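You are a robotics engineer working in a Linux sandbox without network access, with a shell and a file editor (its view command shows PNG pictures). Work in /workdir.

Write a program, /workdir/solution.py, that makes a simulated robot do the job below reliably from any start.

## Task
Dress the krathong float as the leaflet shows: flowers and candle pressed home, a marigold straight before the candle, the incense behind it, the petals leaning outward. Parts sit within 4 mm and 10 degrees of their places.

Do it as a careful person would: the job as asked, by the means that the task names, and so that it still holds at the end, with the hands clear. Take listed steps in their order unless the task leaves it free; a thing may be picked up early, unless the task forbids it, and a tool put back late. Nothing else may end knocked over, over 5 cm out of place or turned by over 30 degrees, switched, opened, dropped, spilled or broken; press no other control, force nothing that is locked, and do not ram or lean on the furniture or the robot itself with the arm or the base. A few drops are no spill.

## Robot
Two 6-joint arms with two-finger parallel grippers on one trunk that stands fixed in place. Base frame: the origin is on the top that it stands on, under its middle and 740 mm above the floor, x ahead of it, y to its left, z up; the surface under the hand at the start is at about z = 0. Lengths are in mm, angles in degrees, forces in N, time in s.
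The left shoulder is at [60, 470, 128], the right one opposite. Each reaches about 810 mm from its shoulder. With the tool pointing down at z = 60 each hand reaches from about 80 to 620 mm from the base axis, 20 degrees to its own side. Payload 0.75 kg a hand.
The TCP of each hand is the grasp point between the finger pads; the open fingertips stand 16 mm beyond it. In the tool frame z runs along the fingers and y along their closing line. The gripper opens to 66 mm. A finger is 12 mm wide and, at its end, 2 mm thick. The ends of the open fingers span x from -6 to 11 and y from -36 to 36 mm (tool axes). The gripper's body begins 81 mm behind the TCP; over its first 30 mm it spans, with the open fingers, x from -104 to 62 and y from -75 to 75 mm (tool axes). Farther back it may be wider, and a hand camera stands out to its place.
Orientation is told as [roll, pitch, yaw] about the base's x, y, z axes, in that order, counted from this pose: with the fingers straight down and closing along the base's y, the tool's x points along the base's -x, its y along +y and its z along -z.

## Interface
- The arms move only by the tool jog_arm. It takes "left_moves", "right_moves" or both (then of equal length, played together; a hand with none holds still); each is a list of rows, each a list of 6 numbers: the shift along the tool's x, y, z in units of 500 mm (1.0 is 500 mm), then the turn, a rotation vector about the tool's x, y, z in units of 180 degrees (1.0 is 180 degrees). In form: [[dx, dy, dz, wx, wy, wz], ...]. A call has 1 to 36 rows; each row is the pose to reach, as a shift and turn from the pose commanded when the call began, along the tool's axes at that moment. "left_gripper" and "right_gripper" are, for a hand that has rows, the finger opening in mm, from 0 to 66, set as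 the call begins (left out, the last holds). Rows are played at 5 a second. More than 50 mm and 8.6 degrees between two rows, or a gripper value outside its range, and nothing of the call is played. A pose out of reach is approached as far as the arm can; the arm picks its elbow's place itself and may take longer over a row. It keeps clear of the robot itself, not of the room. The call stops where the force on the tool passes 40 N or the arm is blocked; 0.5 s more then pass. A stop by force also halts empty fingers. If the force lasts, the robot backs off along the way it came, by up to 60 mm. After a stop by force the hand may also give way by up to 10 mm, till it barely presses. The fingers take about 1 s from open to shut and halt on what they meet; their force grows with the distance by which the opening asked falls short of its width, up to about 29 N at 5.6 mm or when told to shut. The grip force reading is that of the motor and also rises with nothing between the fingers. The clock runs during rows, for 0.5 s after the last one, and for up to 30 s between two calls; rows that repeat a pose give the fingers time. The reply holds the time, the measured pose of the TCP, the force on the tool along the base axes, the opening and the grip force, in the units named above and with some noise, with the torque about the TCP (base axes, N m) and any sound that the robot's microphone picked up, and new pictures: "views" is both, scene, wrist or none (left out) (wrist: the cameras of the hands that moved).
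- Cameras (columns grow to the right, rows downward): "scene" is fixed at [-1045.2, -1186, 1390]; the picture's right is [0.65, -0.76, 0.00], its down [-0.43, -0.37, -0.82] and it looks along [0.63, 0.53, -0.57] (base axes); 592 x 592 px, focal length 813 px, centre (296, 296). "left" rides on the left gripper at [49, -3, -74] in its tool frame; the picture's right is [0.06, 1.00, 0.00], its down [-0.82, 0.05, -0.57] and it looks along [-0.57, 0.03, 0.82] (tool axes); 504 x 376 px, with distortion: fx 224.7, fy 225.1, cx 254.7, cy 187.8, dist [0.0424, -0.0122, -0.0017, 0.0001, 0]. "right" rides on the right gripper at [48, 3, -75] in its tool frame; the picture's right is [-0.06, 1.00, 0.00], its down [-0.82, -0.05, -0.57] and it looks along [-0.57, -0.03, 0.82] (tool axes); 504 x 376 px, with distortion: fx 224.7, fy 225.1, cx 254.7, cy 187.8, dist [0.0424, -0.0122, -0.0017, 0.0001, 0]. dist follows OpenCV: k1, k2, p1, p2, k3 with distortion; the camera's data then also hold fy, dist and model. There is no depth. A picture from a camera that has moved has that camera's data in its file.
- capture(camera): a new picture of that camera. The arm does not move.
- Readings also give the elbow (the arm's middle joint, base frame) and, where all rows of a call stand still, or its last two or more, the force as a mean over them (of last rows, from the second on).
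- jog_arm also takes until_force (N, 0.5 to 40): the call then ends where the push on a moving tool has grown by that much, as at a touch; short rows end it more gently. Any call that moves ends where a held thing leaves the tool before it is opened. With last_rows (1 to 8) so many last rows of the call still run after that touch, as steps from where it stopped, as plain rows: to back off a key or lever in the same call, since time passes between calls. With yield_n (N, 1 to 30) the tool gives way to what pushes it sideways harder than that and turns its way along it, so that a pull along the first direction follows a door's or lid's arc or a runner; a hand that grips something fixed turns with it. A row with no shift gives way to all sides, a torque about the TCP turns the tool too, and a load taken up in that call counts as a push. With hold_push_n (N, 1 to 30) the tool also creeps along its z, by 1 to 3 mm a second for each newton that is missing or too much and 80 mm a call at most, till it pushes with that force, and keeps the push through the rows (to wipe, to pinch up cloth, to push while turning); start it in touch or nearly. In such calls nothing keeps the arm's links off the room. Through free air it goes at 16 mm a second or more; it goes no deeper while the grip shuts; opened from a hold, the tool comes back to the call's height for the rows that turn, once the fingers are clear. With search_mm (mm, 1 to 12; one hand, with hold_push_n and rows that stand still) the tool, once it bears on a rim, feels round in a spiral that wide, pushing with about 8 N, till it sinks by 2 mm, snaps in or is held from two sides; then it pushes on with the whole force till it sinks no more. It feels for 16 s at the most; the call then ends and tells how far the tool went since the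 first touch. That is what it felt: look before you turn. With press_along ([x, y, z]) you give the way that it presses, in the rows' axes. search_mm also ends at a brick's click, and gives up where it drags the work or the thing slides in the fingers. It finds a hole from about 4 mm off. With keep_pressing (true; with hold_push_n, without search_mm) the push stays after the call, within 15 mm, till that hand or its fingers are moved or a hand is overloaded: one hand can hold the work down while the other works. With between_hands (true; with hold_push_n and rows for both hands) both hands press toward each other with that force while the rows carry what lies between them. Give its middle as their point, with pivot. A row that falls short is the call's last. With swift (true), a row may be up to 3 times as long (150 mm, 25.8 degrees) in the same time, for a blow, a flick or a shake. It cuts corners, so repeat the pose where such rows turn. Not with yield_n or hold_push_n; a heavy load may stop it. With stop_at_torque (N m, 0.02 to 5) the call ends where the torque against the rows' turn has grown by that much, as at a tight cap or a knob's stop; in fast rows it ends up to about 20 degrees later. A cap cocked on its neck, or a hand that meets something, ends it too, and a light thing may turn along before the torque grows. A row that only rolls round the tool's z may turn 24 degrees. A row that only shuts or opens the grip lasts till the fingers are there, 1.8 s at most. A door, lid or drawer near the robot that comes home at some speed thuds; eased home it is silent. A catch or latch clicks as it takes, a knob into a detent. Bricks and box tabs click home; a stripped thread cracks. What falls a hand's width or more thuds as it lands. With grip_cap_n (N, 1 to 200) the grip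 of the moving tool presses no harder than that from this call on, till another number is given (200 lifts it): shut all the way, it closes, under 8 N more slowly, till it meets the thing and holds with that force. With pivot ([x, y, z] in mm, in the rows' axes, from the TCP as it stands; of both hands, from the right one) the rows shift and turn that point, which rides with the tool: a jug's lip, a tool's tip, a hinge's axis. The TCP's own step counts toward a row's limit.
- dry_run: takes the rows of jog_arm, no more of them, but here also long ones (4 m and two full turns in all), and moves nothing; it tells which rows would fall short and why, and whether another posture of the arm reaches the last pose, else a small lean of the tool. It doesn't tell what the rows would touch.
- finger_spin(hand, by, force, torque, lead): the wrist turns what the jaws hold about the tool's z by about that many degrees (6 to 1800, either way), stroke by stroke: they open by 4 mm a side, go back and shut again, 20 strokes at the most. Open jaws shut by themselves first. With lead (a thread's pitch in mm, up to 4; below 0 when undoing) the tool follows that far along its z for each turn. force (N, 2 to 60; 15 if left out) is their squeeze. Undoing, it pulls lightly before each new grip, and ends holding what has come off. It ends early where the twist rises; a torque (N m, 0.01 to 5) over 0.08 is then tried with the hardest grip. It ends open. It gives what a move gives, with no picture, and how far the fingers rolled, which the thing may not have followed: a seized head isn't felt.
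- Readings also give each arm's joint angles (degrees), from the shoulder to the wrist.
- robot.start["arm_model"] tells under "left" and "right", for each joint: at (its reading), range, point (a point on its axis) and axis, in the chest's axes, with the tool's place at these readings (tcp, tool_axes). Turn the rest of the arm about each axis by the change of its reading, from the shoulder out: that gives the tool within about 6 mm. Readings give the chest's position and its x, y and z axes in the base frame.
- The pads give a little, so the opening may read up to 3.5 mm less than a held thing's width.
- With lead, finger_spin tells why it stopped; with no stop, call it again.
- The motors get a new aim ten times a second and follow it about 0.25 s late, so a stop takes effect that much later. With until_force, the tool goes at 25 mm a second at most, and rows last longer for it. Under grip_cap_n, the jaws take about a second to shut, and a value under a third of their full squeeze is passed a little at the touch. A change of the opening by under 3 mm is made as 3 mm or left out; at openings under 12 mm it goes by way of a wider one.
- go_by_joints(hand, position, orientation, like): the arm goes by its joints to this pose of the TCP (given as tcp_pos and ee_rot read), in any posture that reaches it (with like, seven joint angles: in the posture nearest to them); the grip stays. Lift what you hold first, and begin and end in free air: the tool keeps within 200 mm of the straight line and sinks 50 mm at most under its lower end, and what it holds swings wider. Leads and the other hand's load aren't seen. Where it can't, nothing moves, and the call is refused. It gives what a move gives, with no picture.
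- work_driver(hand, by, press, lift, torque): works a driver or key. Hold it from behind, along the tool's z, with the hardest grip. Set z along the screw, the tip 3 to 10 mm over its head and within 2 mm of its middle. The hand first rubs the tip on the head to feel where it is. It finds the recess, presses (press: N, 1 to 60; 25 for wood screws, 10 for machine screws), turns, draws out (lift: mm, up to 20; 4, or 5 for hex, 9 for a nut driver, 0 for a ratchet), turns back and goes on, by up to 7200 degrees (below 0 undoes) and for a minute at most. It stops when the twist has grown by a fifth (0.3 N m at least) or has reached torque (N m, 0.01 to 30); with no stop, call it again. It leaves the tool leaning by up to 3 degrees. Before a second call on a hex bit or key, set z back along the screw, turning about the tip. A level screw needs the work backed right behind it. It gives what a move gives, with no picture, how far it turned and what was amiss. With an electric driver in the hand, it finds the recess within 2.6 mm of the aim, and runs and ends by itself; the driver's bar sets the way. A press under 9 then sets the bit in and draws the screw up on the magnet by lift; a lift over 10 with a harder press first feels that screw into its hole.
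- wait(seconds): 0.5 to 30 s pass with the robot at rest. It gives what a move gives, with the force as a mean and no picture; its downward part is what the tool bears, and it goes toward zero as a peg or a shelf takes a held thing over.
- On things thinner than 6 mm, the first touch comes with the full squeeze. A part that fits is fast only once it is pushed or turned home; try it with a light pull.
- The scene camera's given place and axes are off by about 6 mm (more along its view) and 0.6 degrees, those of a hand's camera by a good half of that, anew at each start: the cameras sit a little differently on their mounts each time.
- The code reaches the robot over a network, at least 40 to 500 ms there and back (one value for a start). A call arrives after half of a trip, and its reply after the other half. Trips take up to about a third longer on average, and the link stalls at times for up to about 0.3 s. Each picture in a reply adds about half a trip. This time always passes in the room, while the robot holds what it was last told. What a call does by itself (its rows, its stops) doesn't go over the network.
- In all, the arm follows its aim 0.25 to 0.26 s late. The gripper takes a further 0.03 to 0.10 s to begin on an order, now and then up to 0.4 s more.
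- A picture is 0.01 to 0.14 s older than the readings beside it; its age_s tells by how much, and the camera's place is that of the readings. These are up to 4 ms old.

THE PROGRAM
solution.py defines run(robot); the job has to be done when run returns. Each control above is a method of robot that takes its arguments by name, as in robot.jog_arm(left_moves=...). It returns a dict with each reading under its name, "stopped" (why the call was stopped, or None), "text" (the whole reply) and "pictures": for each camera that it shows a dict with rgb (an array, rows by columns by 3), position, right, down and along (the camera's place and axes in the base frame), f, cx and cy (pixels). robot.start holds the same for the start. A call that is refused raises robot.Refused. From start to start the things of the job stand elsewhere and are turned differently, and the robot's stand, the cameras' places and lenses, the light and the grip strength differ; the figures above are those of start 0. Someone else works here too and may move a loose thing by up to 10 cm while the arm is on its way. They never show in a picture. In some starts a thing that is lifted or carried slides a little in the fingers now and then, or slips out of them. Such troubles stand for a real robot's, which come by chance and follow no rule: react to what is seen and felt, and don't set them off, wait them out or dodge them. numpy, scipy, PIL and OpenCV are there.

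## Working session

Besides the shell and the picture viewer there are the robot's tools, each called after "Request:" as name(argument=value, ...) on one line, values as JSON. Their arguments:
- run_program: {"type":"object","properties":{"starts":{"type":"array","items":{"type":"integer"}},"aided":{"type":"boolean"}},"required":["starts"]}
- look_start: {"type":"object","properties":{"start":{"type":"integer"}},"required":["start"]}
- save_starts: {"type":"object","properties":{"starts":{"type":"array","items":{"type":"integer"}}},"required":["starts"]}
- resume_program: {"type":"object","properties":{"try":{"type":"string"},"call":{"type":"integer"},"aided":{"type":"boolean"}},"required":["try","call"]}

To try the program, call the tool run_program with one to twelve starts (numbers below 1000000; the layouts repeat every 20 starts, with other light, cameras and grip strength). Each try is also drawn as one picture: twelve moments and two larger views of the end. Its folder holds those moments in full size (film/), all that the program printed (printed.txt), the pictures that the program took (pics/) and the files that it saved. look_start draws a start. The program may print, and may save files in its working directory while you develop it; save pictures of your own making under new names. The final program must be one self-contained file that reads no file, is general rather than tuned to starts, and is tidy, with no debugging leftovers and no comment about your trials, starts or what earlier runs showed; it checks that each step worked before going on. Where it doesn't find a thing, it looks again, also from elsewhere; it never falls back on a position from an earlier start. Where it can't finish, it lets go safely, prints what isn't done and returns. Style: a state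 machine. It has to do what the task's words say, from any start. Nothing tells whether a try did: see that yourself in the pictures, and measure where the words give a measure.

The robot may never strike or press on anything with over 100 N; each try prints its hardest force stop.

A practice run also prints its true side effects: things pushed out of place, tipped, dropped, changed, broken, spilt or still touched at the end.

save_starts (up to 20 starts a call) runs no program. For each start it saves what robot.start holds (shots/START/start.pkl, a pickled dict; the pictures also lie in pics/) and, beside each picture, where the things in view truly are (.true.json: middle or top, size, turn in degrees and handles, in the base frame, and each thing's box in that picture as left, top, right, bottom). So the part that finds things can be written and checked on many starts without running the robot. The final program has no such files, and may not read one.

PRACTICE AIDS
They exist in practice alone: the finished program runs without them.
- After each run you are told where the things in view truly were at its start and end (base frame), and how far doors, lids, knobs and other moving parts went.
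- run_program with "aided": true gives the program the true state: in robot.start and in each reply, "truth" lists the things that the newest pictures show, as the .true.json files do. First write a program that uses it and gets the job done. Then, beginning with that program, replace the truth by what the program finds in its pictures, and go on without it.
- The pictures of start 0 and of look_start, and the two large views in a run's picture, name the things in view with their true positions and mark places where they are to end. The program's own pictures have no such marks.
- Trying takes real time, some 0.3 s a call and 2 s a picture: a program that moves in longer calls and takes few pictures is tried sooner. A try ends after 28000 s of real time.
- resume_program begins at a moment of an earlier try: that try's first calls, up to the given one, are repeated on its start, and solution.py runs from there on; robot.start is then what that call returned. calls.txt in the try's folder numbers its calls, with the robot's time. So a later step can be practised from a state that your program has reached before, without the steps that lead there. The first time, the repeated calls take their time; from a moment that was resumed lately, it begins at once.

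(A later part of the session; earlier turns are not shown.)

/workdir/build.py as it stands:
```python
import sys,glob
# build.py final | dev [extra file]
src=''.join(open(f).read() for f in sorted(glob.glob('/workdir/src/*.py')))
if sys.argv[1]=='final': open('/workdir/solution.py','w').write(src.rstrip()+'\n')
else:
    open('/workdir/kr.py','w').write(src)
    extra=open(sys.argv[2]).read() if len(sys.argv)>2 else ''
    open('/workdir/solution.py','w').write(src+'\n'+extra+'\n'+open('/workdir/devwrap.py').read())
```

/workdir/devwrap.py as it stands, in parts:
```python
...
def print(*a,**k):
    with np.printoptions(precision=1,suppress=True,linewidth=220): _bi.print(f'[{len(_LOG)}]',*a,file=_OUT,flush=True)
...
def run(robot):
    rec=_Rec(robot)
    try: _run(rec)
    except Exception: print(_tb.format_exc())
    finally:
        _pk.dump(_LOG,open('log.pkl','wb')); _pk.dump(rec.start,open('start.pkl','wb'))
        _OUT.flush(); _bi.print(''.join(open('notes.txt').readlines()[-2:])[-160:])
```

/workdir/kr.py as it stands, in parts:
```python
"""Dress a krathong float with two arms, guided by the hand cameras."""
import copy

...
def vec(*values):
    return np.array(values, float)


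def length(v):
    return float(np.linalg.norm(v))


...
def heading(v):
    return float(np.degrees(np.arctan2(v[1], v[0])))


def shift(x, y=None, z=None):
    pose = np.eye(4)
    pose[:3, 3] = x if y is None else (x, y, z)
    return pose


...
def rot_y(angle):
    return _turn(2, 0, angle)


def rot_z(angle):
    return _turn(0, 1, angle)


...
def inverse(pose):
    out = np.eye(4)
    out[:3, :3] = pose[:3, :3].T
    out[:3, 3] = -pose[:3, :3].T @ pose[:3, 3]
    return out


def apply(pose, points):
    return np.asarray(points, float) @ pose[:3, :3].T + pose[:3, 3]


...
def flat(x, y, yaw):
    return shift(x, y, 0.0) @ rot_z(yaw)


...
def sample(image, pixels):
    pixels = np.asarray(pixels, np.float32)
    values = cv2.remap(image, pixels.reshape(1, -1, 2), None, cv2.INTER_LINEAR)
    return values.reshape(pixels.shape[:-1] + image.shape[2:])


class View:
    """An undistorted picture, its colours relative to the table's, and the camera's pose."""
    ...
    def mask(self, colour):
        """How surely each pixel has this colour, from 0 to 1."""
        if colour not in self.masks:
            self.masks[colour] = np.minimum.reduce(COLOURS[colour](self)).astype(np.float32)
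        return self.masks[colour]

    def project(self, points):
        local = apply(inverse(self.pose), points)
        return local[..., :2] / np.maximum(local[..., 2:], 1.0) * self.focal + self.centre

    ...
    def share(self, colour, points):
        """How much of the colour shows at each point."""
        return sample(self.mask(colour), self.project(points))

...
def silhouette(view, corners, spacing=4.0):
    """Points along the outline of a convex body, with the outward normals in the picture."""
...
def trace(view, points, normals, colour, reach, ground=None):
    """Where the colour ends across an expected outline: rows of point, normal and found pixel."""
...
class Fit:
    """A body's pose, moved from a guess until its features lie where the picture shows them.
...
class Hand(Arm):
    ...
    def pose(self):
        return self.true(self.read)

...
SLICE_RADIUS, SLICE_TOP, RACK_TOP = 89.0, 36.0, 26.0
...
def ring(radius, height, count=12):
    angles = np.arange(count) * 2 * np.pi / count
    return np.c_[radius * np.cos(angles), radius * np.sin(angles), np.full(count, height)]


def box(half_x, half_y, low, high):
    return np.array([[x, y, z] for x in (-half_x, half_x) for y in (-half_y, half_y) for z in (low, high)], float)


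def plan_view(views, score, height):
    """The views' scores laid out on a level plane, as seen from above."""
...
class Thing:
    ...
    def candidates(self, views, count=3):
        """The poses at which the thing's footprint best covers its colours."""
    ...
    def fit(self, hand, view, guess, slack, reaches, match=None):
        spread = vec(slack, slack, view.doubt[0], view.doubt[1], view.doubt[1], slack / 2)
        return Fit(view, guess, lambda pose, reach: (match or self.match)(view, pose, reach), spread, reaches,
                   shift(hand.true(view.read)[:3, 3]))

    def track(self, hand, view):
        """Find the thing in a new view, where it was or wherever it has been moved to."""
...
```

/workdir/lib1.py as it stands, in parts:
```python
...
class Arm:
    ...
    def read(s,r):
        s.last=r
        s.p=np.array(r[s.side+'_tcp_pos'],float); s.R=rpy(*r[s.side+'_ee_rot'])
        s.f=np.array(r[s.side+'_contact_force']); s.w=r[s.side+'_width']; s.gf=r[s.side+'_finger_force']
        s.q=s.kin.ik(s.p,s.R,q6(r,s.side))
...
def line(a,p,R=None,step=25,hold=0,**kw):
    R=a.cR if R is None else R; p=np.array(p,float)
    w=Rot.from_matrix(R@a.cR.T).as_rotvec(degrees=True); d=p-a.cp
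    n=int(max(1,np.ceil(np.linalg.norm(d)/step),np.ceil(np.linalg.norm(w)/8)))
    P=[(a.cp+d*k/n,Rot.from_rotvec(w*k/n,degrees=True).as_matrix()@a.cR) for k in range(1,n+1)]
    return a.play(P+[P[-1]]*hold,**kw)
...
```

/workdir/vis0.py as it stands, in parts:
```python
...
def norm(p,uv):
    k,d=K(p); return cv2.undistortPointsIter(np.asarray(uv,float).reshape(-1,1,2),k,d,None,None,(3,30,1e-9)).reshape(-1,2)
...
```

View /workdir/tmp/a.jpg

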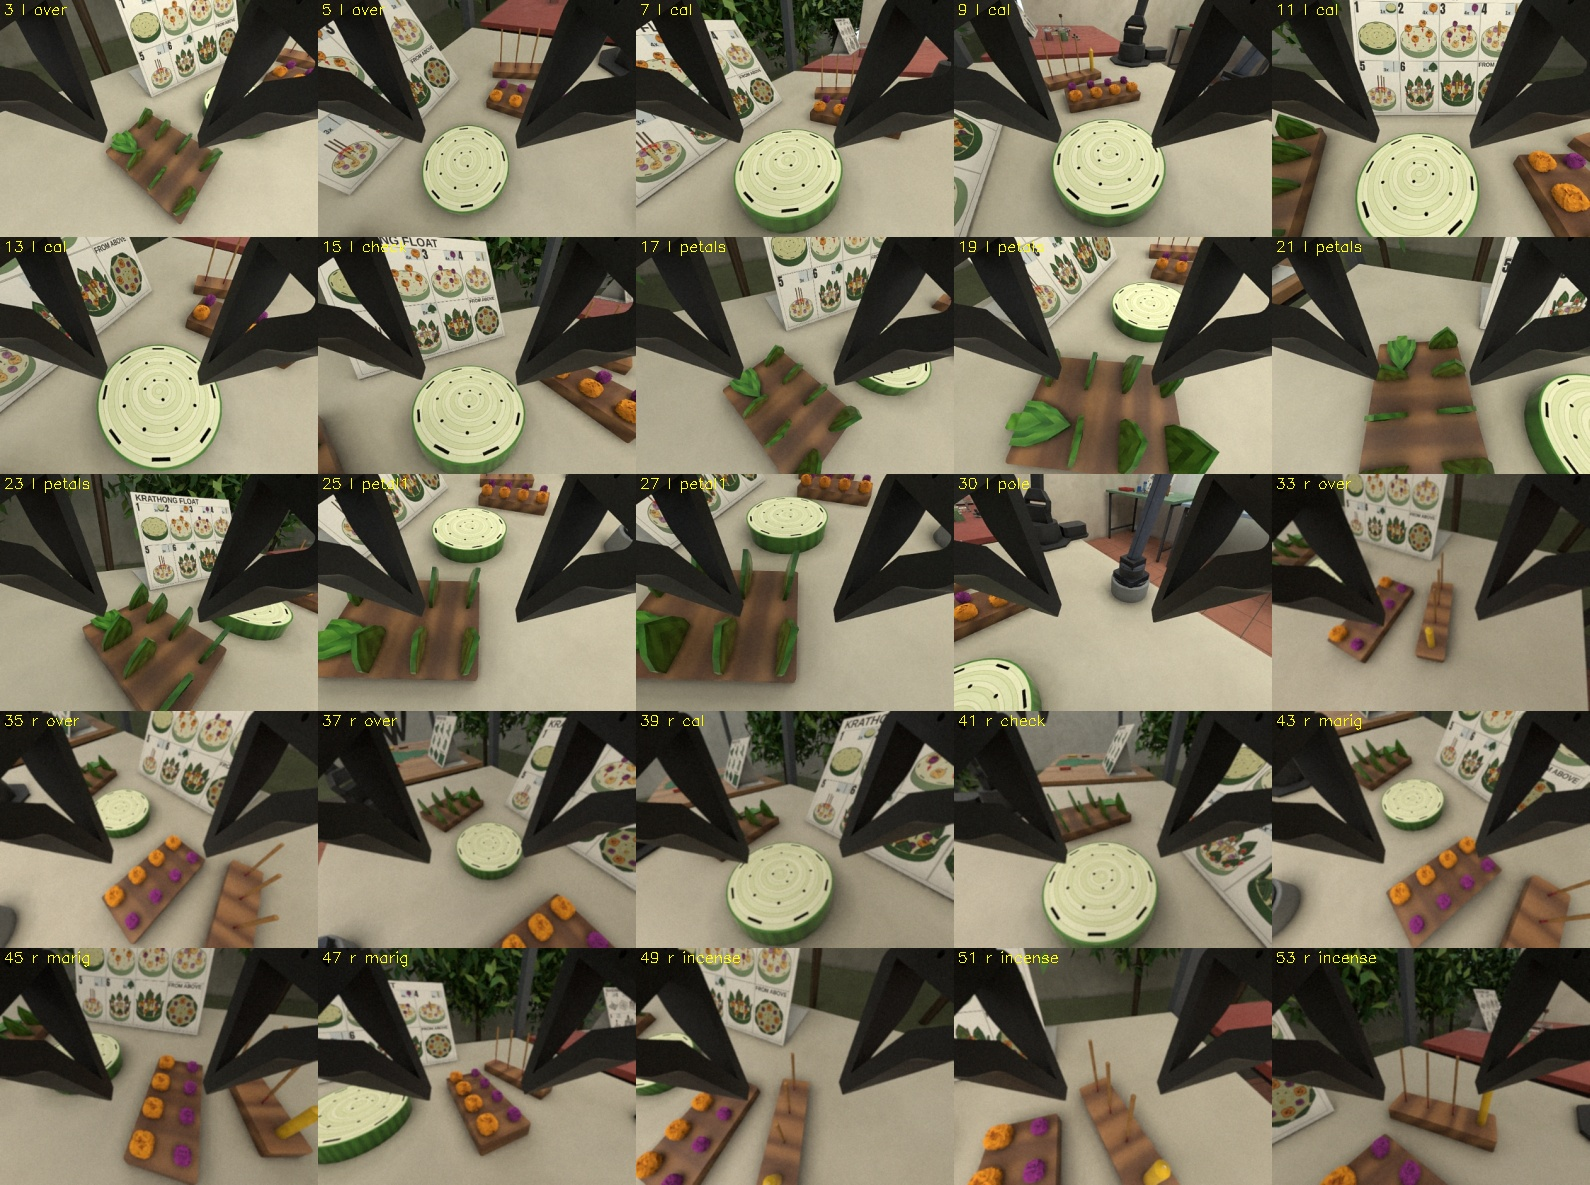

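Request:
run_program(starts=[0,30], aided=true)

```text
start 0: the program ran to its end; ended at 66 s after 58 calls; force stops 0; side effects: none; picture: runs/014_start0/film.png
truly, at the start (base frame, mm): banana trunk slice middle [354.0, 21.0, 18.0], turned -28.0 degrees; folded leaf petal middle [256.0, 346.0, 28.0], turned 93.0 degrees; folded leaf petal middle [244.0, 240.0, 50.0], turned -90.0 degrees; folded leaf petal middle [302.0, 330.0, 50.0], turned -90.0 degrees; folded leaf petal middle [302.0, 240.0, 50.0], turned -90.0 degrees; folded leaf petal middle [360.0, 330.0, 50.0], turned -90.0 degrees; folded leaf petal middle [360.0, 240.0, 50.0], turned -90.0 degrees; folded leaf petal middle [418.0, 330.0, 50.0], turned -90.0 degrees; folded leaf petal middle [418.0, 240.0, 50.0], turned -90.0 degrees; incense stick middle [360.0, -359.0, 74.0], turned -61.0 degrees; incense stick middle [403.0, -335.0, 74.0], turned -61.0 degrees; marigold flower middle [241.0, -152.0, 28.0], turned -98.0 degrees; globe amaranth flower middle [233.0, -207.0, 27.0], turned -98.0 degrees; marigold flower middle [296.0, -161.0, 28.0], turned -98.0 degrees; globe amaranth flower middle [288.0, -215.0, 27.0], turned -98.0 degrees; marigold flower middle [350.0, -169.0, 28.0], turned -98.0 degrees
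truly, at the end (base frame, mm): banana trunk slice middle [354.0, 21.0, 18.0], turned -28.0 degrees; folded leaf petal middle [256.0, 346.0, 28.0], turned 93.0 degrees; folded leaf petal middle [244.0, 240.0, 50.0], turned -90.0 degrees; folded leaf petal middle [302.0, 330.0, 50.0], turned -90.0 degrees; folded leaf petal middle [302.0, 240.0, 50.0], turned -90.0 degrees; folded leaf petal middle [360.0, 330.0, 50.0], turned -90.0 degrees; folded leaf petal middle [360.0, 240.0, 50.0], turned -90.0 degrees; folded leaf petal middle [418.0, 330.0, 50.0], turned -90.0 degrees; folded leaf petal middle [418.0, 240.0, 50.0], turned -90.0 degrees; incense stick middle [360.0, -359.0, 74.0], turned -61.0 degrees; incense stick middle [403.0, -335.0, 74.0], turned -61.0 degrees; incense stick middle [447.0, -311.0, 74.0], turned -61.0 degrees; marigold flower middle [241.0, -152.0, 28.0], turned -98.0 degrees; globe amaranth flower middle [233.0, -207.0, 27.0], turned -98.0 degrees; marigold flower middle [296.0, -161.0, 28.0], turned -98.0 degrees; globe amaranth flower middle [288.0, -215.0, 27.0], turned -98.0 degrees
[43] offsets [ 0.   0.1  0.1  3.7  1.  -0.5]
[45] True [ 0.   0.   0.4 -0.   0.2  0. ] [339.3  32.6] -26.88380839981607 [([354.0, 21.0, 18.0], -28.0)]

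start 30: the program ran to its end; ended at 89 s after 60 calls; force stops 0; side effects: none; picture: runs/014_start30/film.png
truly, at the start (base frame, mm): banana trunk slice middle [222.0, -13.0, 18.0], turned 89.0 degrees; folded leaf petal middle [328.0, 276.0, 50.0], turned -99.0 degrees; folded leaf petal middle [314.0, 187.0, 50.0], turned -99.0 degrees; folded leaf petal middle [385.0, 268.0, 50.0], turned -99.0 degrees; folded leaf petal middle [372.0, 179.0, 50.0], turned -99.0 degrees; folded leaf petal middle [442.0, 259.0, 50.0], turned -99.0 degrees; folded leaf petal middle [429.0, 170.0, 50.0], turned -99.0 degrees; folded leaf petal middle [500.0, 250.0, 50.0], turned -99.0 degrees; folded leaf petal middle [486.0, 161.0, 50.0], turned -99.0 degrees; incense stick middle [368.0, -368.0, 74.0], turned -63.0 degrees; incense stick middle [413.0, -346.0, 74.0], turned -63.0 degrees; incense stick middle [458.0, -323.0, 74.0], turned -63.0 degrees; marigold flower middle [282.0, -180.0, 28.0], turned -79.0 degrees; globe amaranth flower middle [293.0, -234.0, 27.0], turned -79.0 degrees; marigold flower middle [336.0, -169.0, 28.0], turned -79.0 degrees; globe amaranth flower middle [347.0, -223.0, 27.0], turned -79.0 degrees
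truly, at the end (base frame, mm): banana trunk slice middle [222.0, -13.0, 18.0], turned 89.0 degrees; folded leaf petal middle [328.0, 276.0, 50.0], turned -99.0 degrees; folded leaf petal middle [385.0, 268.0, 50.0], turned -99.0 degrees; folded leaf petal middle [372.0, 179.0, 50.0], turned -99.0 degrees; folded leaf petal middle [442.0, 259.0, 50.0], turned -99.0 degrees; folded leaf petal middle [429.0, 170.0, 50.0], turned -99.0 degrees; folded leaf petal middle [500.0, 250.0, 50.0], turned -99.0 degrees; folded leaf petal middle [486.0, 161.0, 50.0], turned -99.0 degrees; incense stick middle [368.0, -368.0, 74.0], turned -63.0 degrees; incense stick middle [413.0, -346.0, 74.0], turned -63.0 degrees; incense stick middle [458.0, -323.0, 74.0], turned -63.0 degrees; marigold flower middle [282.0, -180.0, 28.0], turned -79.0 degrees; globe amaranth flower middle [293.0, -234.0, 27.0], turned -79.0 degrees; marigold flower middle [336.0, -169.0, 28.0], turned -79.0 degrees; globe amaranth flower middle [347.0, -223.0, 27.0], turned -79.0 degrees; marigold flower middle [390.0, -159.0, 28.0], turned -79.0 degrees
[45] offsets [ 0.   0.1  0.6 -1.4 -1.  -1.1]
[47] True [ 0.   0.  -0.2 -0.   0.   0. ] [226.2 -14.4] 89.3621356564587 [([222.0, -13.0, 18.0], 89.0)]
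```

```bash
cd /workdir; cat runs/014_start*/notes.txt | cut -c1-150; cat > tmp/dv.py <<'EOF'
import sys,pickle,glob,numpy as np
sys.path.insert(0,'/workdir')
from kr import *
np.set_printoptions(precision=1,suppress=True,linewidth=220)
def load(run):
    d=sorted(glob.glob(f'/workdir/runs/{run}*'))[-1]; return pickle.load(open(d+'/log.pkl','rb'))
def getview(r):
    p=list(r['pictures'].values())[0]; v=View(p,r['view'].copy(),r['white']); return v
def topdown(v,F,hx,hy,sc=2.5):
    a,b=np.meshgrid(np.arange(-hx,hx,1/sc),np.arange(hy,-hy,-1/sc)); X=apply(F,np.stack([a,b,0*a],-1))
    return np.clip(cv2.remap(v.raw,v.project(X).astype(np.float32),None,cv2.INTER_CUBIC),0,255).astype(np.uint8)[...,::-1].copy()
def show(v,pts=(),sc=2,col=(0,255,255),crop=None,gamma=1):
    im=cv2.resize((255*np.clip(v.raw/255,0,1)**gamma).astype(np.uint8)[...,::-1].copy(),None,fx=sc,fy=sc,interpolation=cv2.INTER_CUBIC)
    for P,c in pts:
        for p in np.reshape(P,(-1,2)):
            if np.abs(p).max()<5000: cv2.circle(im,tuple(np.round(((p+.5)*sc-.5)*16).astype(int).tolist()),12,c,-1,cv2.LINE_AA,4)
    im=im[::-1,::-1]
    if crop: im=im[int(crop[1]*sc):int(crop[3]*sc),int(crop[0]*sc):int(crop[2]*sc)]
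    return im.copy()
def montage(ims,cols,name='/workdir/tmp/a.jpg'):
    h=max(i.shape[0] for i in ims); w=max(i.shape[1] for i in ims)
    M=np.zeros((h*((len(ims)+cols-1)//cols),w*cols,3),np.uint8)
    for k,i in enumerate(ims): M[k//cols*h:k//cols*h+i.shape[0],k%cols*w:k%cols*w+i.shape[1]]=i
    cv2.imwrite(name,M); print(M.shape)
EOF
cat > tmp/rackdim.py <<'EOF'
from dv import *
class Box(Thing):
    name='b'; top=26.; yaws=np.arange(-90,90,6.)
    def __init__(s,hx,hy): s.h=vec(hx,hy); s.top=26.
    def distance(s,p): return (np.abs(p[...,:2])-s.h).max(-1)
    def score(s,v): return v.mask('wood')-v.mask('cloth')
    def match(s,v,pose,reach):
        pts,n=silhouette(v,apply(pose,box(*s.h,0,s.top))); loc=apply(inverse(pose),pts); k=(np.abs(loc[:,:2])-s.h).min(1)<-8
        r=trace(v,pts[k],n[k],'wood',reach,'cloth'); return r
for tag,dims,near in(('petals',(116,90),(330,330)),('marig',(110,55),(330,-150)),('incense',(105,28),(380,-320))):
  data=[]
  for run in('013_start19','014_start0','014_start30'):
    L=load(run); vs=[getview(r) for r in L if r['tag']==tag]; B=Box(*dims)
    if not vs: continue
    g=min(B.candidates(vs),key=lambda T:length(T[:2,3]-near)); 
    for v in vs:
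        f=Fit(v,g,lambda p,r:B.match(v,p,r),vec(20,20,1,.5,.5,10),(25,12,6,3),shift(v.pose[:3,3]))
        if len(f.misses)>40: data.append((v,f.pose,g))
  def cost(x,pr=0):
    B.h=x[:2]; B.top=x[2]; c=0
    for v,T,g in data:
        g=flat(*T[:2,3],heading(T[:,0]))
        f=Fit(v,g,lambda p,r:B.match(v,p,r),vec(20,20,1,.5,.5,10),(12,6,3),shift(v.pose[:3,3])); c+=np.minimum(f.misses**2,2).mean()*10+(f.change[2]/1.5)**2+(f.change[3:5]**2).sum()/.25
        if pr: print('  ',f.change,f.count,len(f.misses),f.misses.std().round(2),g[:2,3],round(heading(g[:,0]),1))
    return c
  from scipy.optimize import minimize
  x0=vec(*dims,26); r=minimize(cost,x0,method='Nelder-Mead',options=dict(maxfev=70,initial_simplex=x0+np.vstack([np.zeros(3),-np.diag([4,4,1])]))); print(tag,r.x); cost(r.x,1)
EOF
cd tmp; time python3 rackdim.py
```

```text
[5] slice guess [336.  25.] [[354.  21.  18.]]
[7] False [0. 0. 0. 0. 0. 0.] False
[9] True [ 0.   0.   2.9  1.4 -1.5  0. ] (array([355.2,  26.6]), -29.90658854859794)
[11] True [ 0.   0.   8.3 -0.5 -2.3  0. ] (array([349.3,  24.8]), -29.718558880804075)
[13] True [ 0.   0.   3.9  0.6 -2.3  0. ] (array([351.2,  28.1]), -30.276761647859992)
[13] mount [-5.4 -1.  -2.4  0.  -0.  -0.2]
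[13] offsets [ 0.  -0.1 -0.1  2.3 -0.4 -2.5]
[15] True [ 0.   0.   0.3  0.  -0.   0. ] [362.   27.8] -27.326113049336495 [([354.0, 21.0, 18.0], -28.0)]
[37] slice guess [369.  31.] [[354.  21.  18.]]
[39] True [ 0.   0.  -3.9  0.7  3.7  0. ] (array([347.7,  32.7]), -26.569088309504124)
[41] True [ 0.   0.  -6.6 -0.3  3.6  0. ] (array([353.4,  34.4]), -27.248145209895167)
[43] True [0.  0.  0.8 1.8 3.5 0. ] (array([350. ,  28.9]), -27.96657719938505)
[43] skip [343.1  11.4 164.2] -8.200796818000391
[43] mount [ 1.2 -2.6  0.1  0.   0.   0. ]
[43] offsets [ 0.   0.1  0.1  3.7  1.  -0.5]
[45] True [ 0.   0.   0.4 -0.   0.2  0. ] [339.3  32.6] -26.88380839981607 [([354.0, 21.0, 18.0], -28.0)]
[5] slice guess [216. -11.] [[222. -13.  18.]]
[7] True [0.  0.  0.8 0.5 0.3 0. ] (array([220.2, -12.5]), 88.14919067231399)
[9] True [0.  0.  0.8 1.2 0.4 0. ] (array([222.6, -13.8]), 88.19760645173966)
[11] True [ 0.   0.   1.8  0.1 -0.7  0. ] (array([218.8, -12.7]), 87.7194337525586)
[13] True [ 0.   0.   1.   0.8 -0.3  0. ] (array([221.7, -11.9]), 87.83438904270186)
[13] mount [-2.8 -2.6 -1.8  0.  -0.  -0.1]
[13] offsets [ 0.   0.   0.2  0.7  0.5 -1.9]
[15] True [ 0.   0.   0.2 -0.  -0.1  0. ] [222.4 -11.6] 89.65687100487887 [([222.0, -13.0, 18.0], 89.0)]
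[37] slice guess [216.  -8.] [[222. -13.  18.]]
[39] True [ 0.   0.  -2.3 -0.4 -1.8  0. ] (array([223.4, -13.9]), 87.9717198633032)
[41] True [ 0.   0.  -2.7 -0.1 -1.3  0. ] (array([223.5, -15. ]), 87.7981483349183)
[43] True [ 0.   0.  -3.  -0.4 -2.   0. ] (array([220.6, -14. ]), 88.39877167551155)
[45] True [ 0.   0.  -3.2 -0.4 -1.4  0. ] (array([220.4, -14. ]), 88.1066132061294)
[45] mount [-0.7 -1.9 -1.1  0.   0.  -0. ]
[45] offsets [ 0.   0.1  0.6 -1.4 -1.  -1.1]
[47] True [ 0.   0.  -0.2 -0.   0.   0. ] [226.2 -14.4] 89.3621356564587 [([222.0, -13.0, 18.0], 89.0)]
petals [119.3  82.5  25.9]
   [ 0.2 -8.2  0.   0.   0.1 -0. ] 41 41 0.13 [331.7 360.1] 22.6
   [ 0.4 -8.1  0.   0.   0.  -0. ] 45 45 0.15 [331.2 360.8] 22.8
   [ 3.  -7.4  0.  -0.  -0.1  0. ] 39 39 0.17 [353.4 303.9] 0.8
   [ 3.  -7.6  0.   0.  -0.1  0. ] 41 41 0.12 [353.8 303.8] 0.8
   [ 3.1 -4.2  0.  -0.   0.  -0. ] 37 37 0.14 [354.4 301.6] 1.2
marig [112.4  50.1  25.1]
   [ 1.6 -4.5 -0.2 -0.1 -0.3  0.3] 100 100 0.31 [ 305.9 -141.3] -0.2
   [-5.8 -6.2  0.1  0.1 -0.5  1.5] 96 97 0.46 [ 315.  -142.8] -1.3
   [-0.4  8.9  0.4 -0.4 -0.5 -0.4] 56 59 0.6 [ 311.4 -152.4] -0.3
   [ 2.6  5.7 -0.4 -0.1 -0.  -0.1] 64 65 0.35 [ 314.5 -186.7] -6.9
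   [ 2.5 -6.6  0.5  0.1 -0.   1.5] 83 83 0.23 [ 315.2 -178.1] -8.3
   [ 3.2 -4.  -0.5 -0.1 -0.   0.1] 88 88 0.19 [ 377.3 -188.9] 11.0
   [ 1.2  5.3  0.2 -0.1 -0.  -0.9] 99 100 0.36 [ 380.3 -196.4] 12.1
   [-4.6  9.2  0.4 -0.3 -0.4  0.2] 56 56 0.19 [ 383.9 -202.6] 11.1
incense [99.1 29.8 26.4]
   [ 5.3 -0.7  0.2  0.1 -0.1 -0. ] 56 56 0.19 [ 363.6 -280.2] 16.2
   [12.3  3.5 -0.5 -0.  -0.  -0.8] 81 83 0.54 [ 360.3 -285.1] 16.3
   [-8.9 -4.5  1.  -0.6 -1.1  0. ] 74 80 0.66 [ 374.4 -278.6] 14.3
   [ 5.8  1.3 -0.1  0.  -0.   0. ] 49 49 0.13 [ 370.7 -338.7] 30.5
   [-7.1 -5.4  0.5 -0.1 -0.4  0.8] 85 86 0.37 [ 379.7 -332.7] 29.7
   [ 3.9 -5.6  0.1  0.2  0.2  0.1] 77 77 0.2 [ 371.1 -329.4] 30.4
   [ 7.8  4.2 -0.4  0.1  0.  -0.4] 87 87 0.22 [ 384.3 -367. ] 27.1
   [-5.  -5.2  0.1 -0.1  0.   0. ] 97 98 0.29 [ 397.2 -358.4] 26.8
   [-4.6 -7.8  0.5 -0.4 -0.  -0. ] 77 77 0.19 [ 397.5 -353.9] 26.9
real	0m6.296s
user	0m6.351s
sys	0m0.143s
```

```bash
cd /workdir/tmp; cat > t1.py <<'EOF'
from dv import *
ims=[]
def grid(im,hx,hy,sc):
    for x in range(-120,121,20): cv2.line(im,(int((x+hx)*sc),0),(int((x+hx)*sc),8),(255,0,0),1); cv2.line(im,(int((x+hx)*sc),int(hy*sc)-3),(int((x+hx)*sc),int(hy*sc)+3),(255,0,0),1)
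    for y in range(-100,101,20): cv2.line(im,(0,int((hy-y)*sc)),(8,int((hy-y)*sc)),(255,0,0),1); cv2.line(im,(int(hx*sc)-3,int((hy-y)*sc)),(int(hx*sc)+3,int((hy-y)*sc)),(255,0,0),1)
    return im
L=load('014_start0'); vs=[getview(r) for r in L if r['tag'].startswith('petal')]
F=flat(348,292,0.8)@shift(0,0,26)
for v in vs[:5]+vs[5:6]: ims.append(grid(topdown(v,F,135,105,2),135,105,2))
L=load('014_start30')
for tag,F in(('marig',flat(380.5,-192.5,11)),('incense',flat(392,-362,27))):
    vs=[getview(r) for r in L if r['tag']==tag]
    for v in vs: ims.append(grid(topdown(v,F@shift(0,0,26),135,70,2),135,70,2))
montage(ims,3)
EOF
python3 t1.py
```

```text
(1680, 1620, 3)
```

View /workdir/tmp/a.jpg

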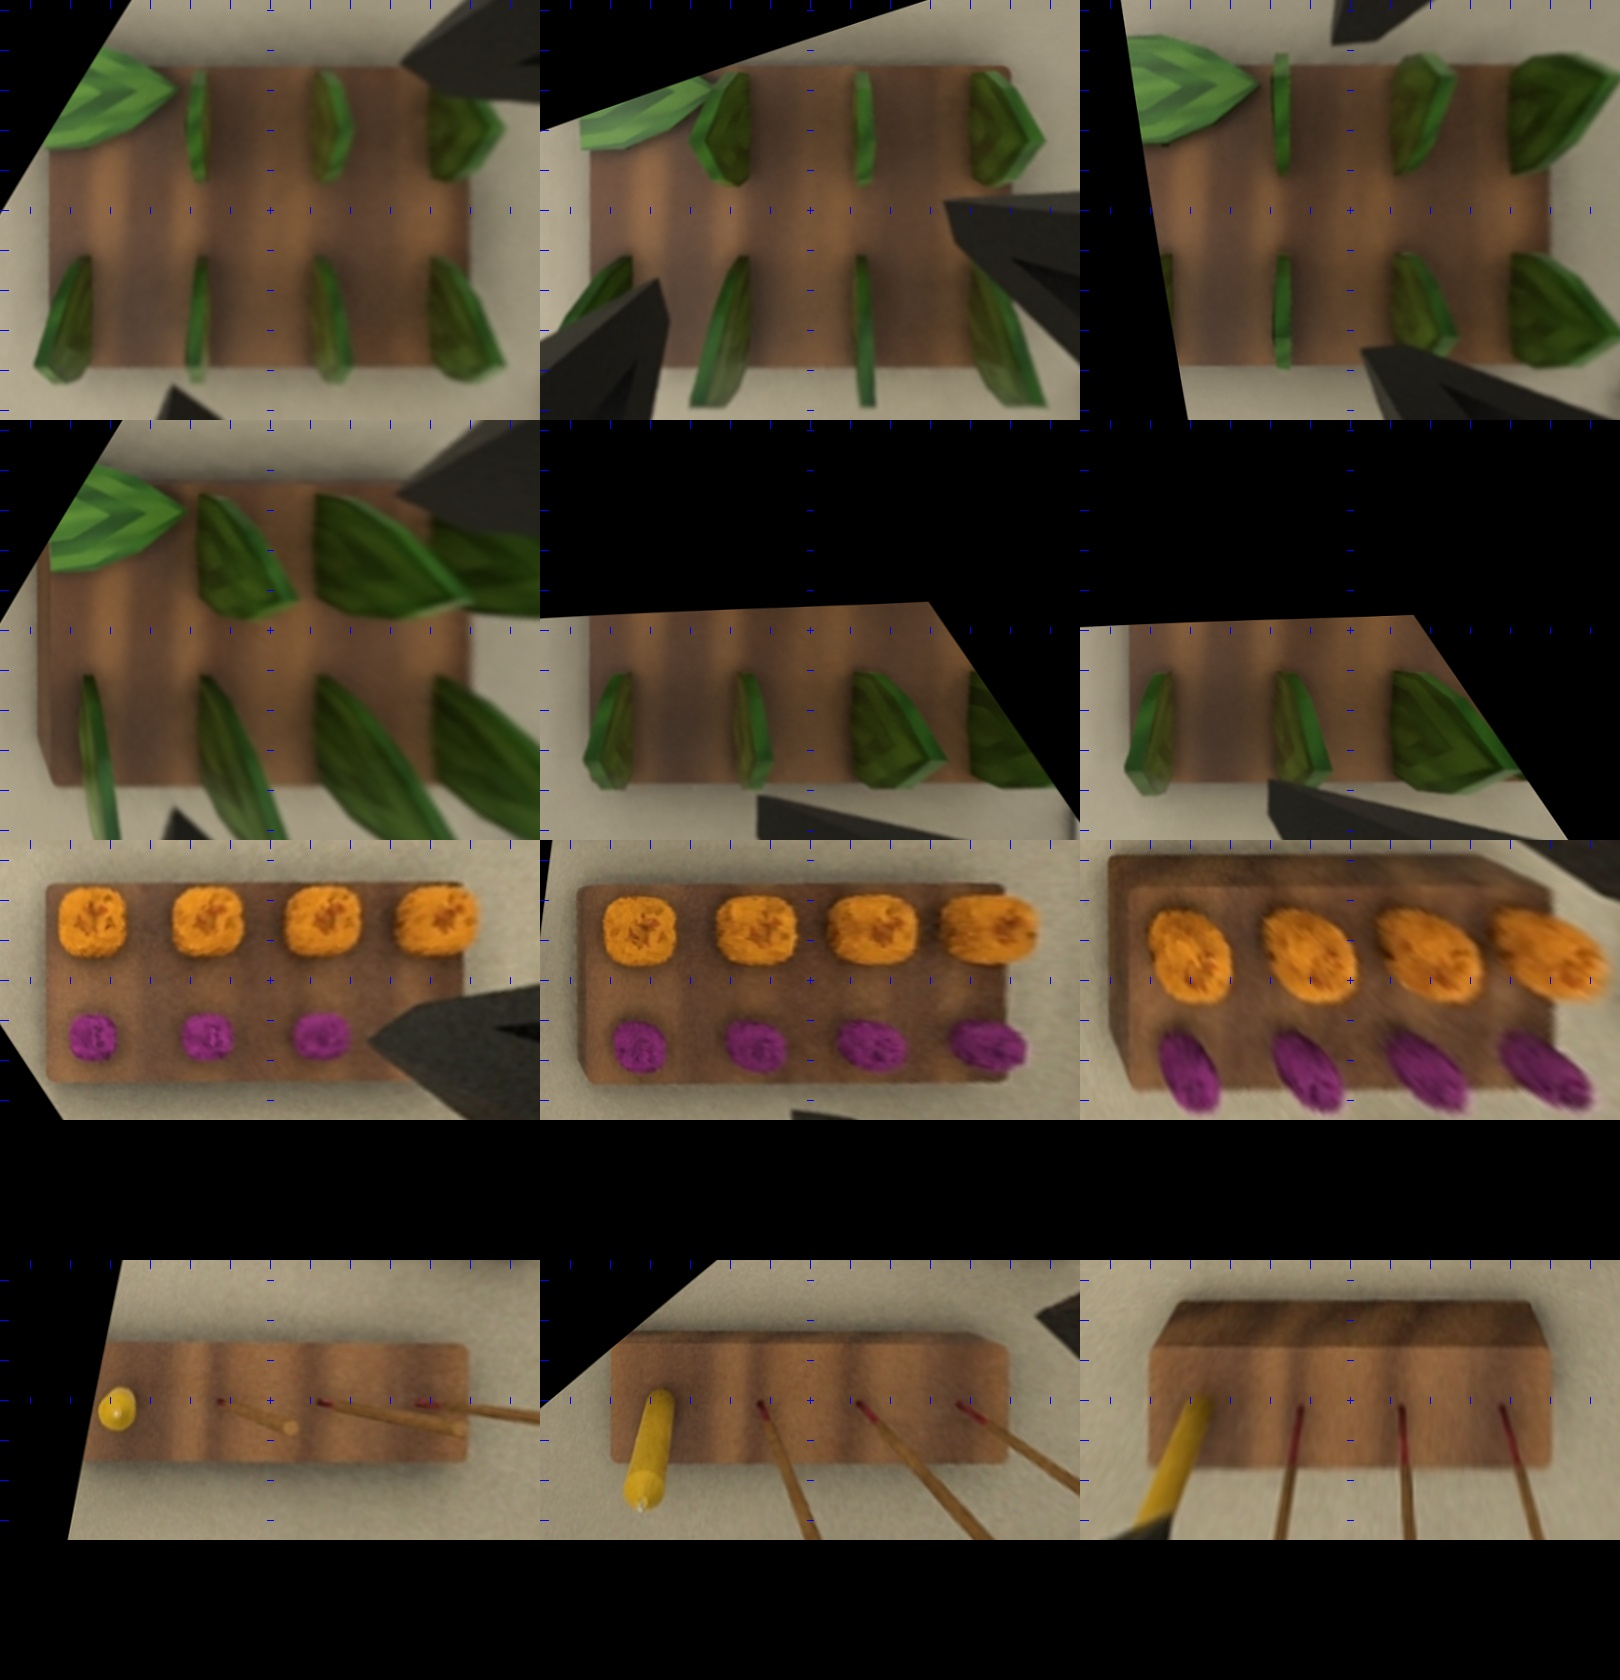

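```bash
cd /workdir
python3 - <<'EOF'
s=open('/workdir/src/e_things.py').read()
s=s.rstrip()+'''


class Rack(Thing):
    """A wooden block with parts standing in it."""

    top, yaws = RACK_TOP, np.arange(-90.0, 90.0, 6.0)

    def __init__(self, name, half, places):
        self.name, self.half = name, vec(*half)
        self.parts = [Part(kind, self, place @ shift(0, 0, RACK_TOP - KINDS[kind].racked)) for kind, place in places]

    def distance(self, points):
        return (np.abs(points[..., :2]) - self.half).max(axis=-1)

    def score(self, view):
        own = {part.kind.colour for part in self.parts}
        return view.mask("wood") - view.mask("cloth") + sum(view.mask(colour) * (1 if colour in own else -2)
                                                            for colour in ("orange", "purple", "green"))

    def outline(self, view, pose):
        points, normals = silhouette(view, apply(pose, box(*self.half, 0, RACK_TOP)))
        straight = (np.abs(apply(inverse(pose), points)[:, :2]) - self.half).min(axis=1) < -6
        return points[straight], normals[straight]

    def match(self, view, pose, reach):
        rows = trace(view, *self.outline(view, pose), "wood", reach, "cloth")
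        rows[:, 7] = 0.5
        return rows

    def refine(self, hand, view, guess):
        """Fit a rough pose by the edges and take the way round in which the parts show best."""
        guess = self.fit(hand, view, guess, 15.0, (25, 12, 6, 3)).pose
        return max((guess, guess @ rot_z(180)), key=lambda pose: self.parts_shown(view, pose))

    def parts_shown(self, view, pose):
        return sum(view.share(part.kind.colour, apply(pose @ part.local, part.kind.body)).mean()
                   for part in self.parts if part.holder is self and part.kind.name != "incense")

    def agrees(self, view, fit):
        """The edges fit in both directions, and no bare table shows inside them."""
        points, normals = self.outline(view, fit.pose)
        bare = (sample(view.mask("cloth"), view.project(points) - 4 * normals) > 0.5).sum()
        return fit.count >= 20 and bare <= 0.1 * fit.count and fit.count > 0.75 * len(fit.misses)


def make_racks():
    flowers = [(kind, shift(x, y, 0)) for kind, y in (("marigold", 27.5), ("amaranth", -27.5))
               for x in (-82.5, -27.5, 27.5, 82.5)]
    sticks = [("incense" if x > -75 else "candle", shift(x, 0, 0)) for x in (-75, -25, 25, 75)]
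    petals = [("petal", flat(x, y, 180) @ rot_y(3)) for x in (-87, -29, 29, 87) for y in (-45, 45)]
    return (Rack("flower rack", (105, 50), flowers), Rack("stick rack", (100, 30), sticks),
            Rack("petal rack", (105, 75), petals))


'''
head,rest=s.split('def ring(',1)
shapes,rest=('def ring('+rest).split('def plan_view(',1)
open('/workdir/src/f_things.py','w').write(head+'def plan_view('+rest)
open('/workdir/src/e_parts.py','w').write('''# ---------------------------------------------------------------- the parts
# A part's origin is the point of its pin or tab, with z up; a petal leans toward its x.

PETAL_BEND, PETAL_TAB = 12.0, 18.0
BLADE = shift(0, 0, PETAL_TAB) @ rot_y(PETAL_BEND)


'''+shapes+'''def rod(radius, low, high):
    return np.vstack([ring(radius, z) for z in np.linspace(low, high, int((high - low) / 5) + 2)])


def pompom(radius, half_height, middle, squareness):
    """A flower head: something between a ball and a cube."""
    sphere = np.vstack([ring(np.cos(a), np.sin(a), 24) for a in np.radians(np.arange(-80, 81, 20))])
    sphere /= np.linalg.norm(sphere, squareness, axis=1, keepdims=True)
    return sphere * vec(radius, radius, half_height) + vec(0, 0, middle)


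def blade():
    heights = np.linspace(0, 66, 12)
    widths = np.interp(heights, [0, 12, 24, 36, 48, 60, 66], [22, 25, 26, 23, 17, 7, 0.5])
    return apply(BLADE, [[x, y * width, z] for z, width in zip(heights, widths)
                         for x in (-2.5, 2.5) for y in (-1, -0.5, 0, 0.5, 1)])


@dataclass
class Kind:
    name: str
    colour: str
    body: np.ndarray        # points all over what shows of it
    racked: float           # how deep it stands in its rack
    seated: float           # and in the slice


KINDS = {kind.name: kind for kind in (
    Kind("marigold", "orange", pompom(16, 11, 33, 3.0), 20, 20),
    Kind("amaranth", "purple", pompom(11, 10, 32, 2.5), 20, 20),
    Kind("candle", "yellow", rod(6.5, 21, 96), 20, 20),
    Kind("incense", "wood", rod(2.3, 45, 140), 22, 22),
    Kind("petal", "green", blade(), 18, 18))}


class Part:
    """One part, placed relative to whatever holds it: a rack, a hand, the slice or the table."""

    def __init__(self, kind, holder, local):
        self.kind, self.holder, self.local = KINDS[kind], holder, local

    @property
    def pose(self):
        return self.holder.pose @ self.local


''')
EOF
rm src/e_things.py; sed -i 's/^import copy$/import copy\nfrom dataclasses import dataclass/' src/a_geom.py; python3 build.py dev
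cat > tmp/t2.py <<'EOF'
from dv import *
import kr
class FakeHand:
    def __init__(s,v): s.v=v; v.read=v.pose@inverse(shift(49,0,-74)@rot_y(-35)@rot_z(90)); v.doubt=vec(2,.7)
    def true(s,r): return r
    def level(s,v,pose):
        F=flat(pose[0,3],pose[1,3],heading(pose[:,0])); v.pose=F@inverse(pose)@v.pose; return F
data={k:[] for k in KINDS}; ims=[]
for run in('013_start19','014_start0','014_start30'):
    L=load(run)
    for tag,k in(('marig',0),('incense',1),('petal',2)):
        for r in L:
            if not r['tag'].startswith(tag): continue
            R=make_racks()[k]; v=getview(r); ok=R.track(FakeHand(v),v)
            print(run[4:],tag,ok and (R.pose[:2,3].round(1).tolist(),round(heading(R.pose[:,0]),1)),end=' | ')
            if ok:
                for p in R.parts: data[p.kind.name].append((v,p.pose))
                if run=='014_start30': ims.append(show(v,[(v.project(silhouette(v,apply(p.pose,p.kind.body))[0]),(255,255,0)) for p in R.parts]+[(v.project(R.outline(v,R.pose)[0]),(0,0,255))],1.5,crop=(80,120,424,376)))
        print()
pickle.dump(data,open('partviews.pkl','wb')); montage(ims,3)
EOF
cd tmp; python3 t2.py
```

```text
start19 marig ([301.7, -146.1], 0.0) | start19 marig ([303.7, -144.7], 0.2) | start19 marig ([305.1, -146.6], -0.4) | 
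start19 incense ([368.9, -280.7], 16.2) | start19 incense ([372.4, -283.1], 15.6) | start19 incense ([370.4, -283.7], 15.0) | 
start19 petal ([347.8, 351.8], 22.7) | start19 petal ([348.3, 350.2], 22.6) | start19 petal ([348.0, 351.4], 22.7) | start19 petal ([348.5, 351.7], 24.5) | start19 petal ([348.8, 349.7], 22.5) | start19 petal ([348.4, 350.0], 22.8) | 
start0 marig ([310.1, -180.6], -7.0) | start0 marig ([310.2, -179.8], -6.8) | start0 marig ([307.8, -178.8], -6.5) | 
start0 incense ([376.4, -337.5], 30.5) | start0 incense ([375.4, -337.0], 30.4) | start0 incense ([374.7, -334.7], 30.5) | 
start0 petal ([342.7, 288.7], 0.9) | start0 petal ([343.3, 289.1], 0.9) | start0 petal ([343.0, 289.6], 1.0) | start0 petal ([343.4, 288.5], 1.1) | start0 petal ([342.6, 290.6], 0.9) | Traceback (most recent call last):
  File "/workdir/tmp/t2.py", line 14, in <module>
    R=make_racks()[k]; v=getview(r); ok=R.track(FakeHand(v),v)
                                        ~~~~~~~^^^^^^^^^^^^^^^
  File "/workdir/kr.py", line 621, in track
    if self.accept(hand, view, self.fit(hand, view, self.refine(hand, view, guess), 10.0, (12, 6, 3, 2))):
                                                    ~~~~~~~~~~~^^^^^^^^^^^^^^^^^^^
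  File "/workdir/kr.py", line 739, in refine
    guess = self.fit(hand, view, guess, 15.0, (25, 12, 6, 3)).pose
            ~~~~~~~~^^^^^^^^^^^^^^^^^^^^^^^^^^^^^^^^^^^^^^^^^
  File "/workdir/kr.py", line 611, in fit
    return Fit(view, guess, lambda pose, reach: (match or self.match)(view, pose, reach), spread, reaches,
               shift(hand.true(view.read)[:3, 3]))
  File "/workdir/kr.py", line 384, in __init__
    self.rows = rows = match(self.pose, reach)
                       ~~~~~^^^^^^^^^^^^^^^^^^
  File "/workdir/kr.py", line 611, in <lambda>
    return Fit(view, guess, lambda pose, reach: (match or self.match)(view, pose, reach), spread, reaches,
                                                ~~~~~~~~~~~~~~~~~~~~~^^^^^^^^^^^^^^^^^^^
  File "/workdir/kr.py", line 733, in match
    rows = trace(view, *self.outline(view, pose), "wood", reach, "cloth")
  File "/workdir/kr.py", line 351, in trace
    inside = sample(view.mask(colour), lines) > 0.5
             ~~~~~~^^^^^^^^^^^^^^^^^^^^^^^^^^
  File "/workdir/kr.py", line 241, in sample
    values = cv2.remap(image, pixels.reshape(1, -1, 2), None, cv2.INTER_LINEAR)
cv2.error: OpenCV(4.12.0) /io/opencv/modules/imgproc/src/imgwarp.cpp:1713: error: (-215:Assertion failed) dst.cols < SHRT_MAX && dst.rows < SHRT_MAX && src.cols < SHRT_MAX && src.rows < SHRT_MAX in function 'remap'
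```

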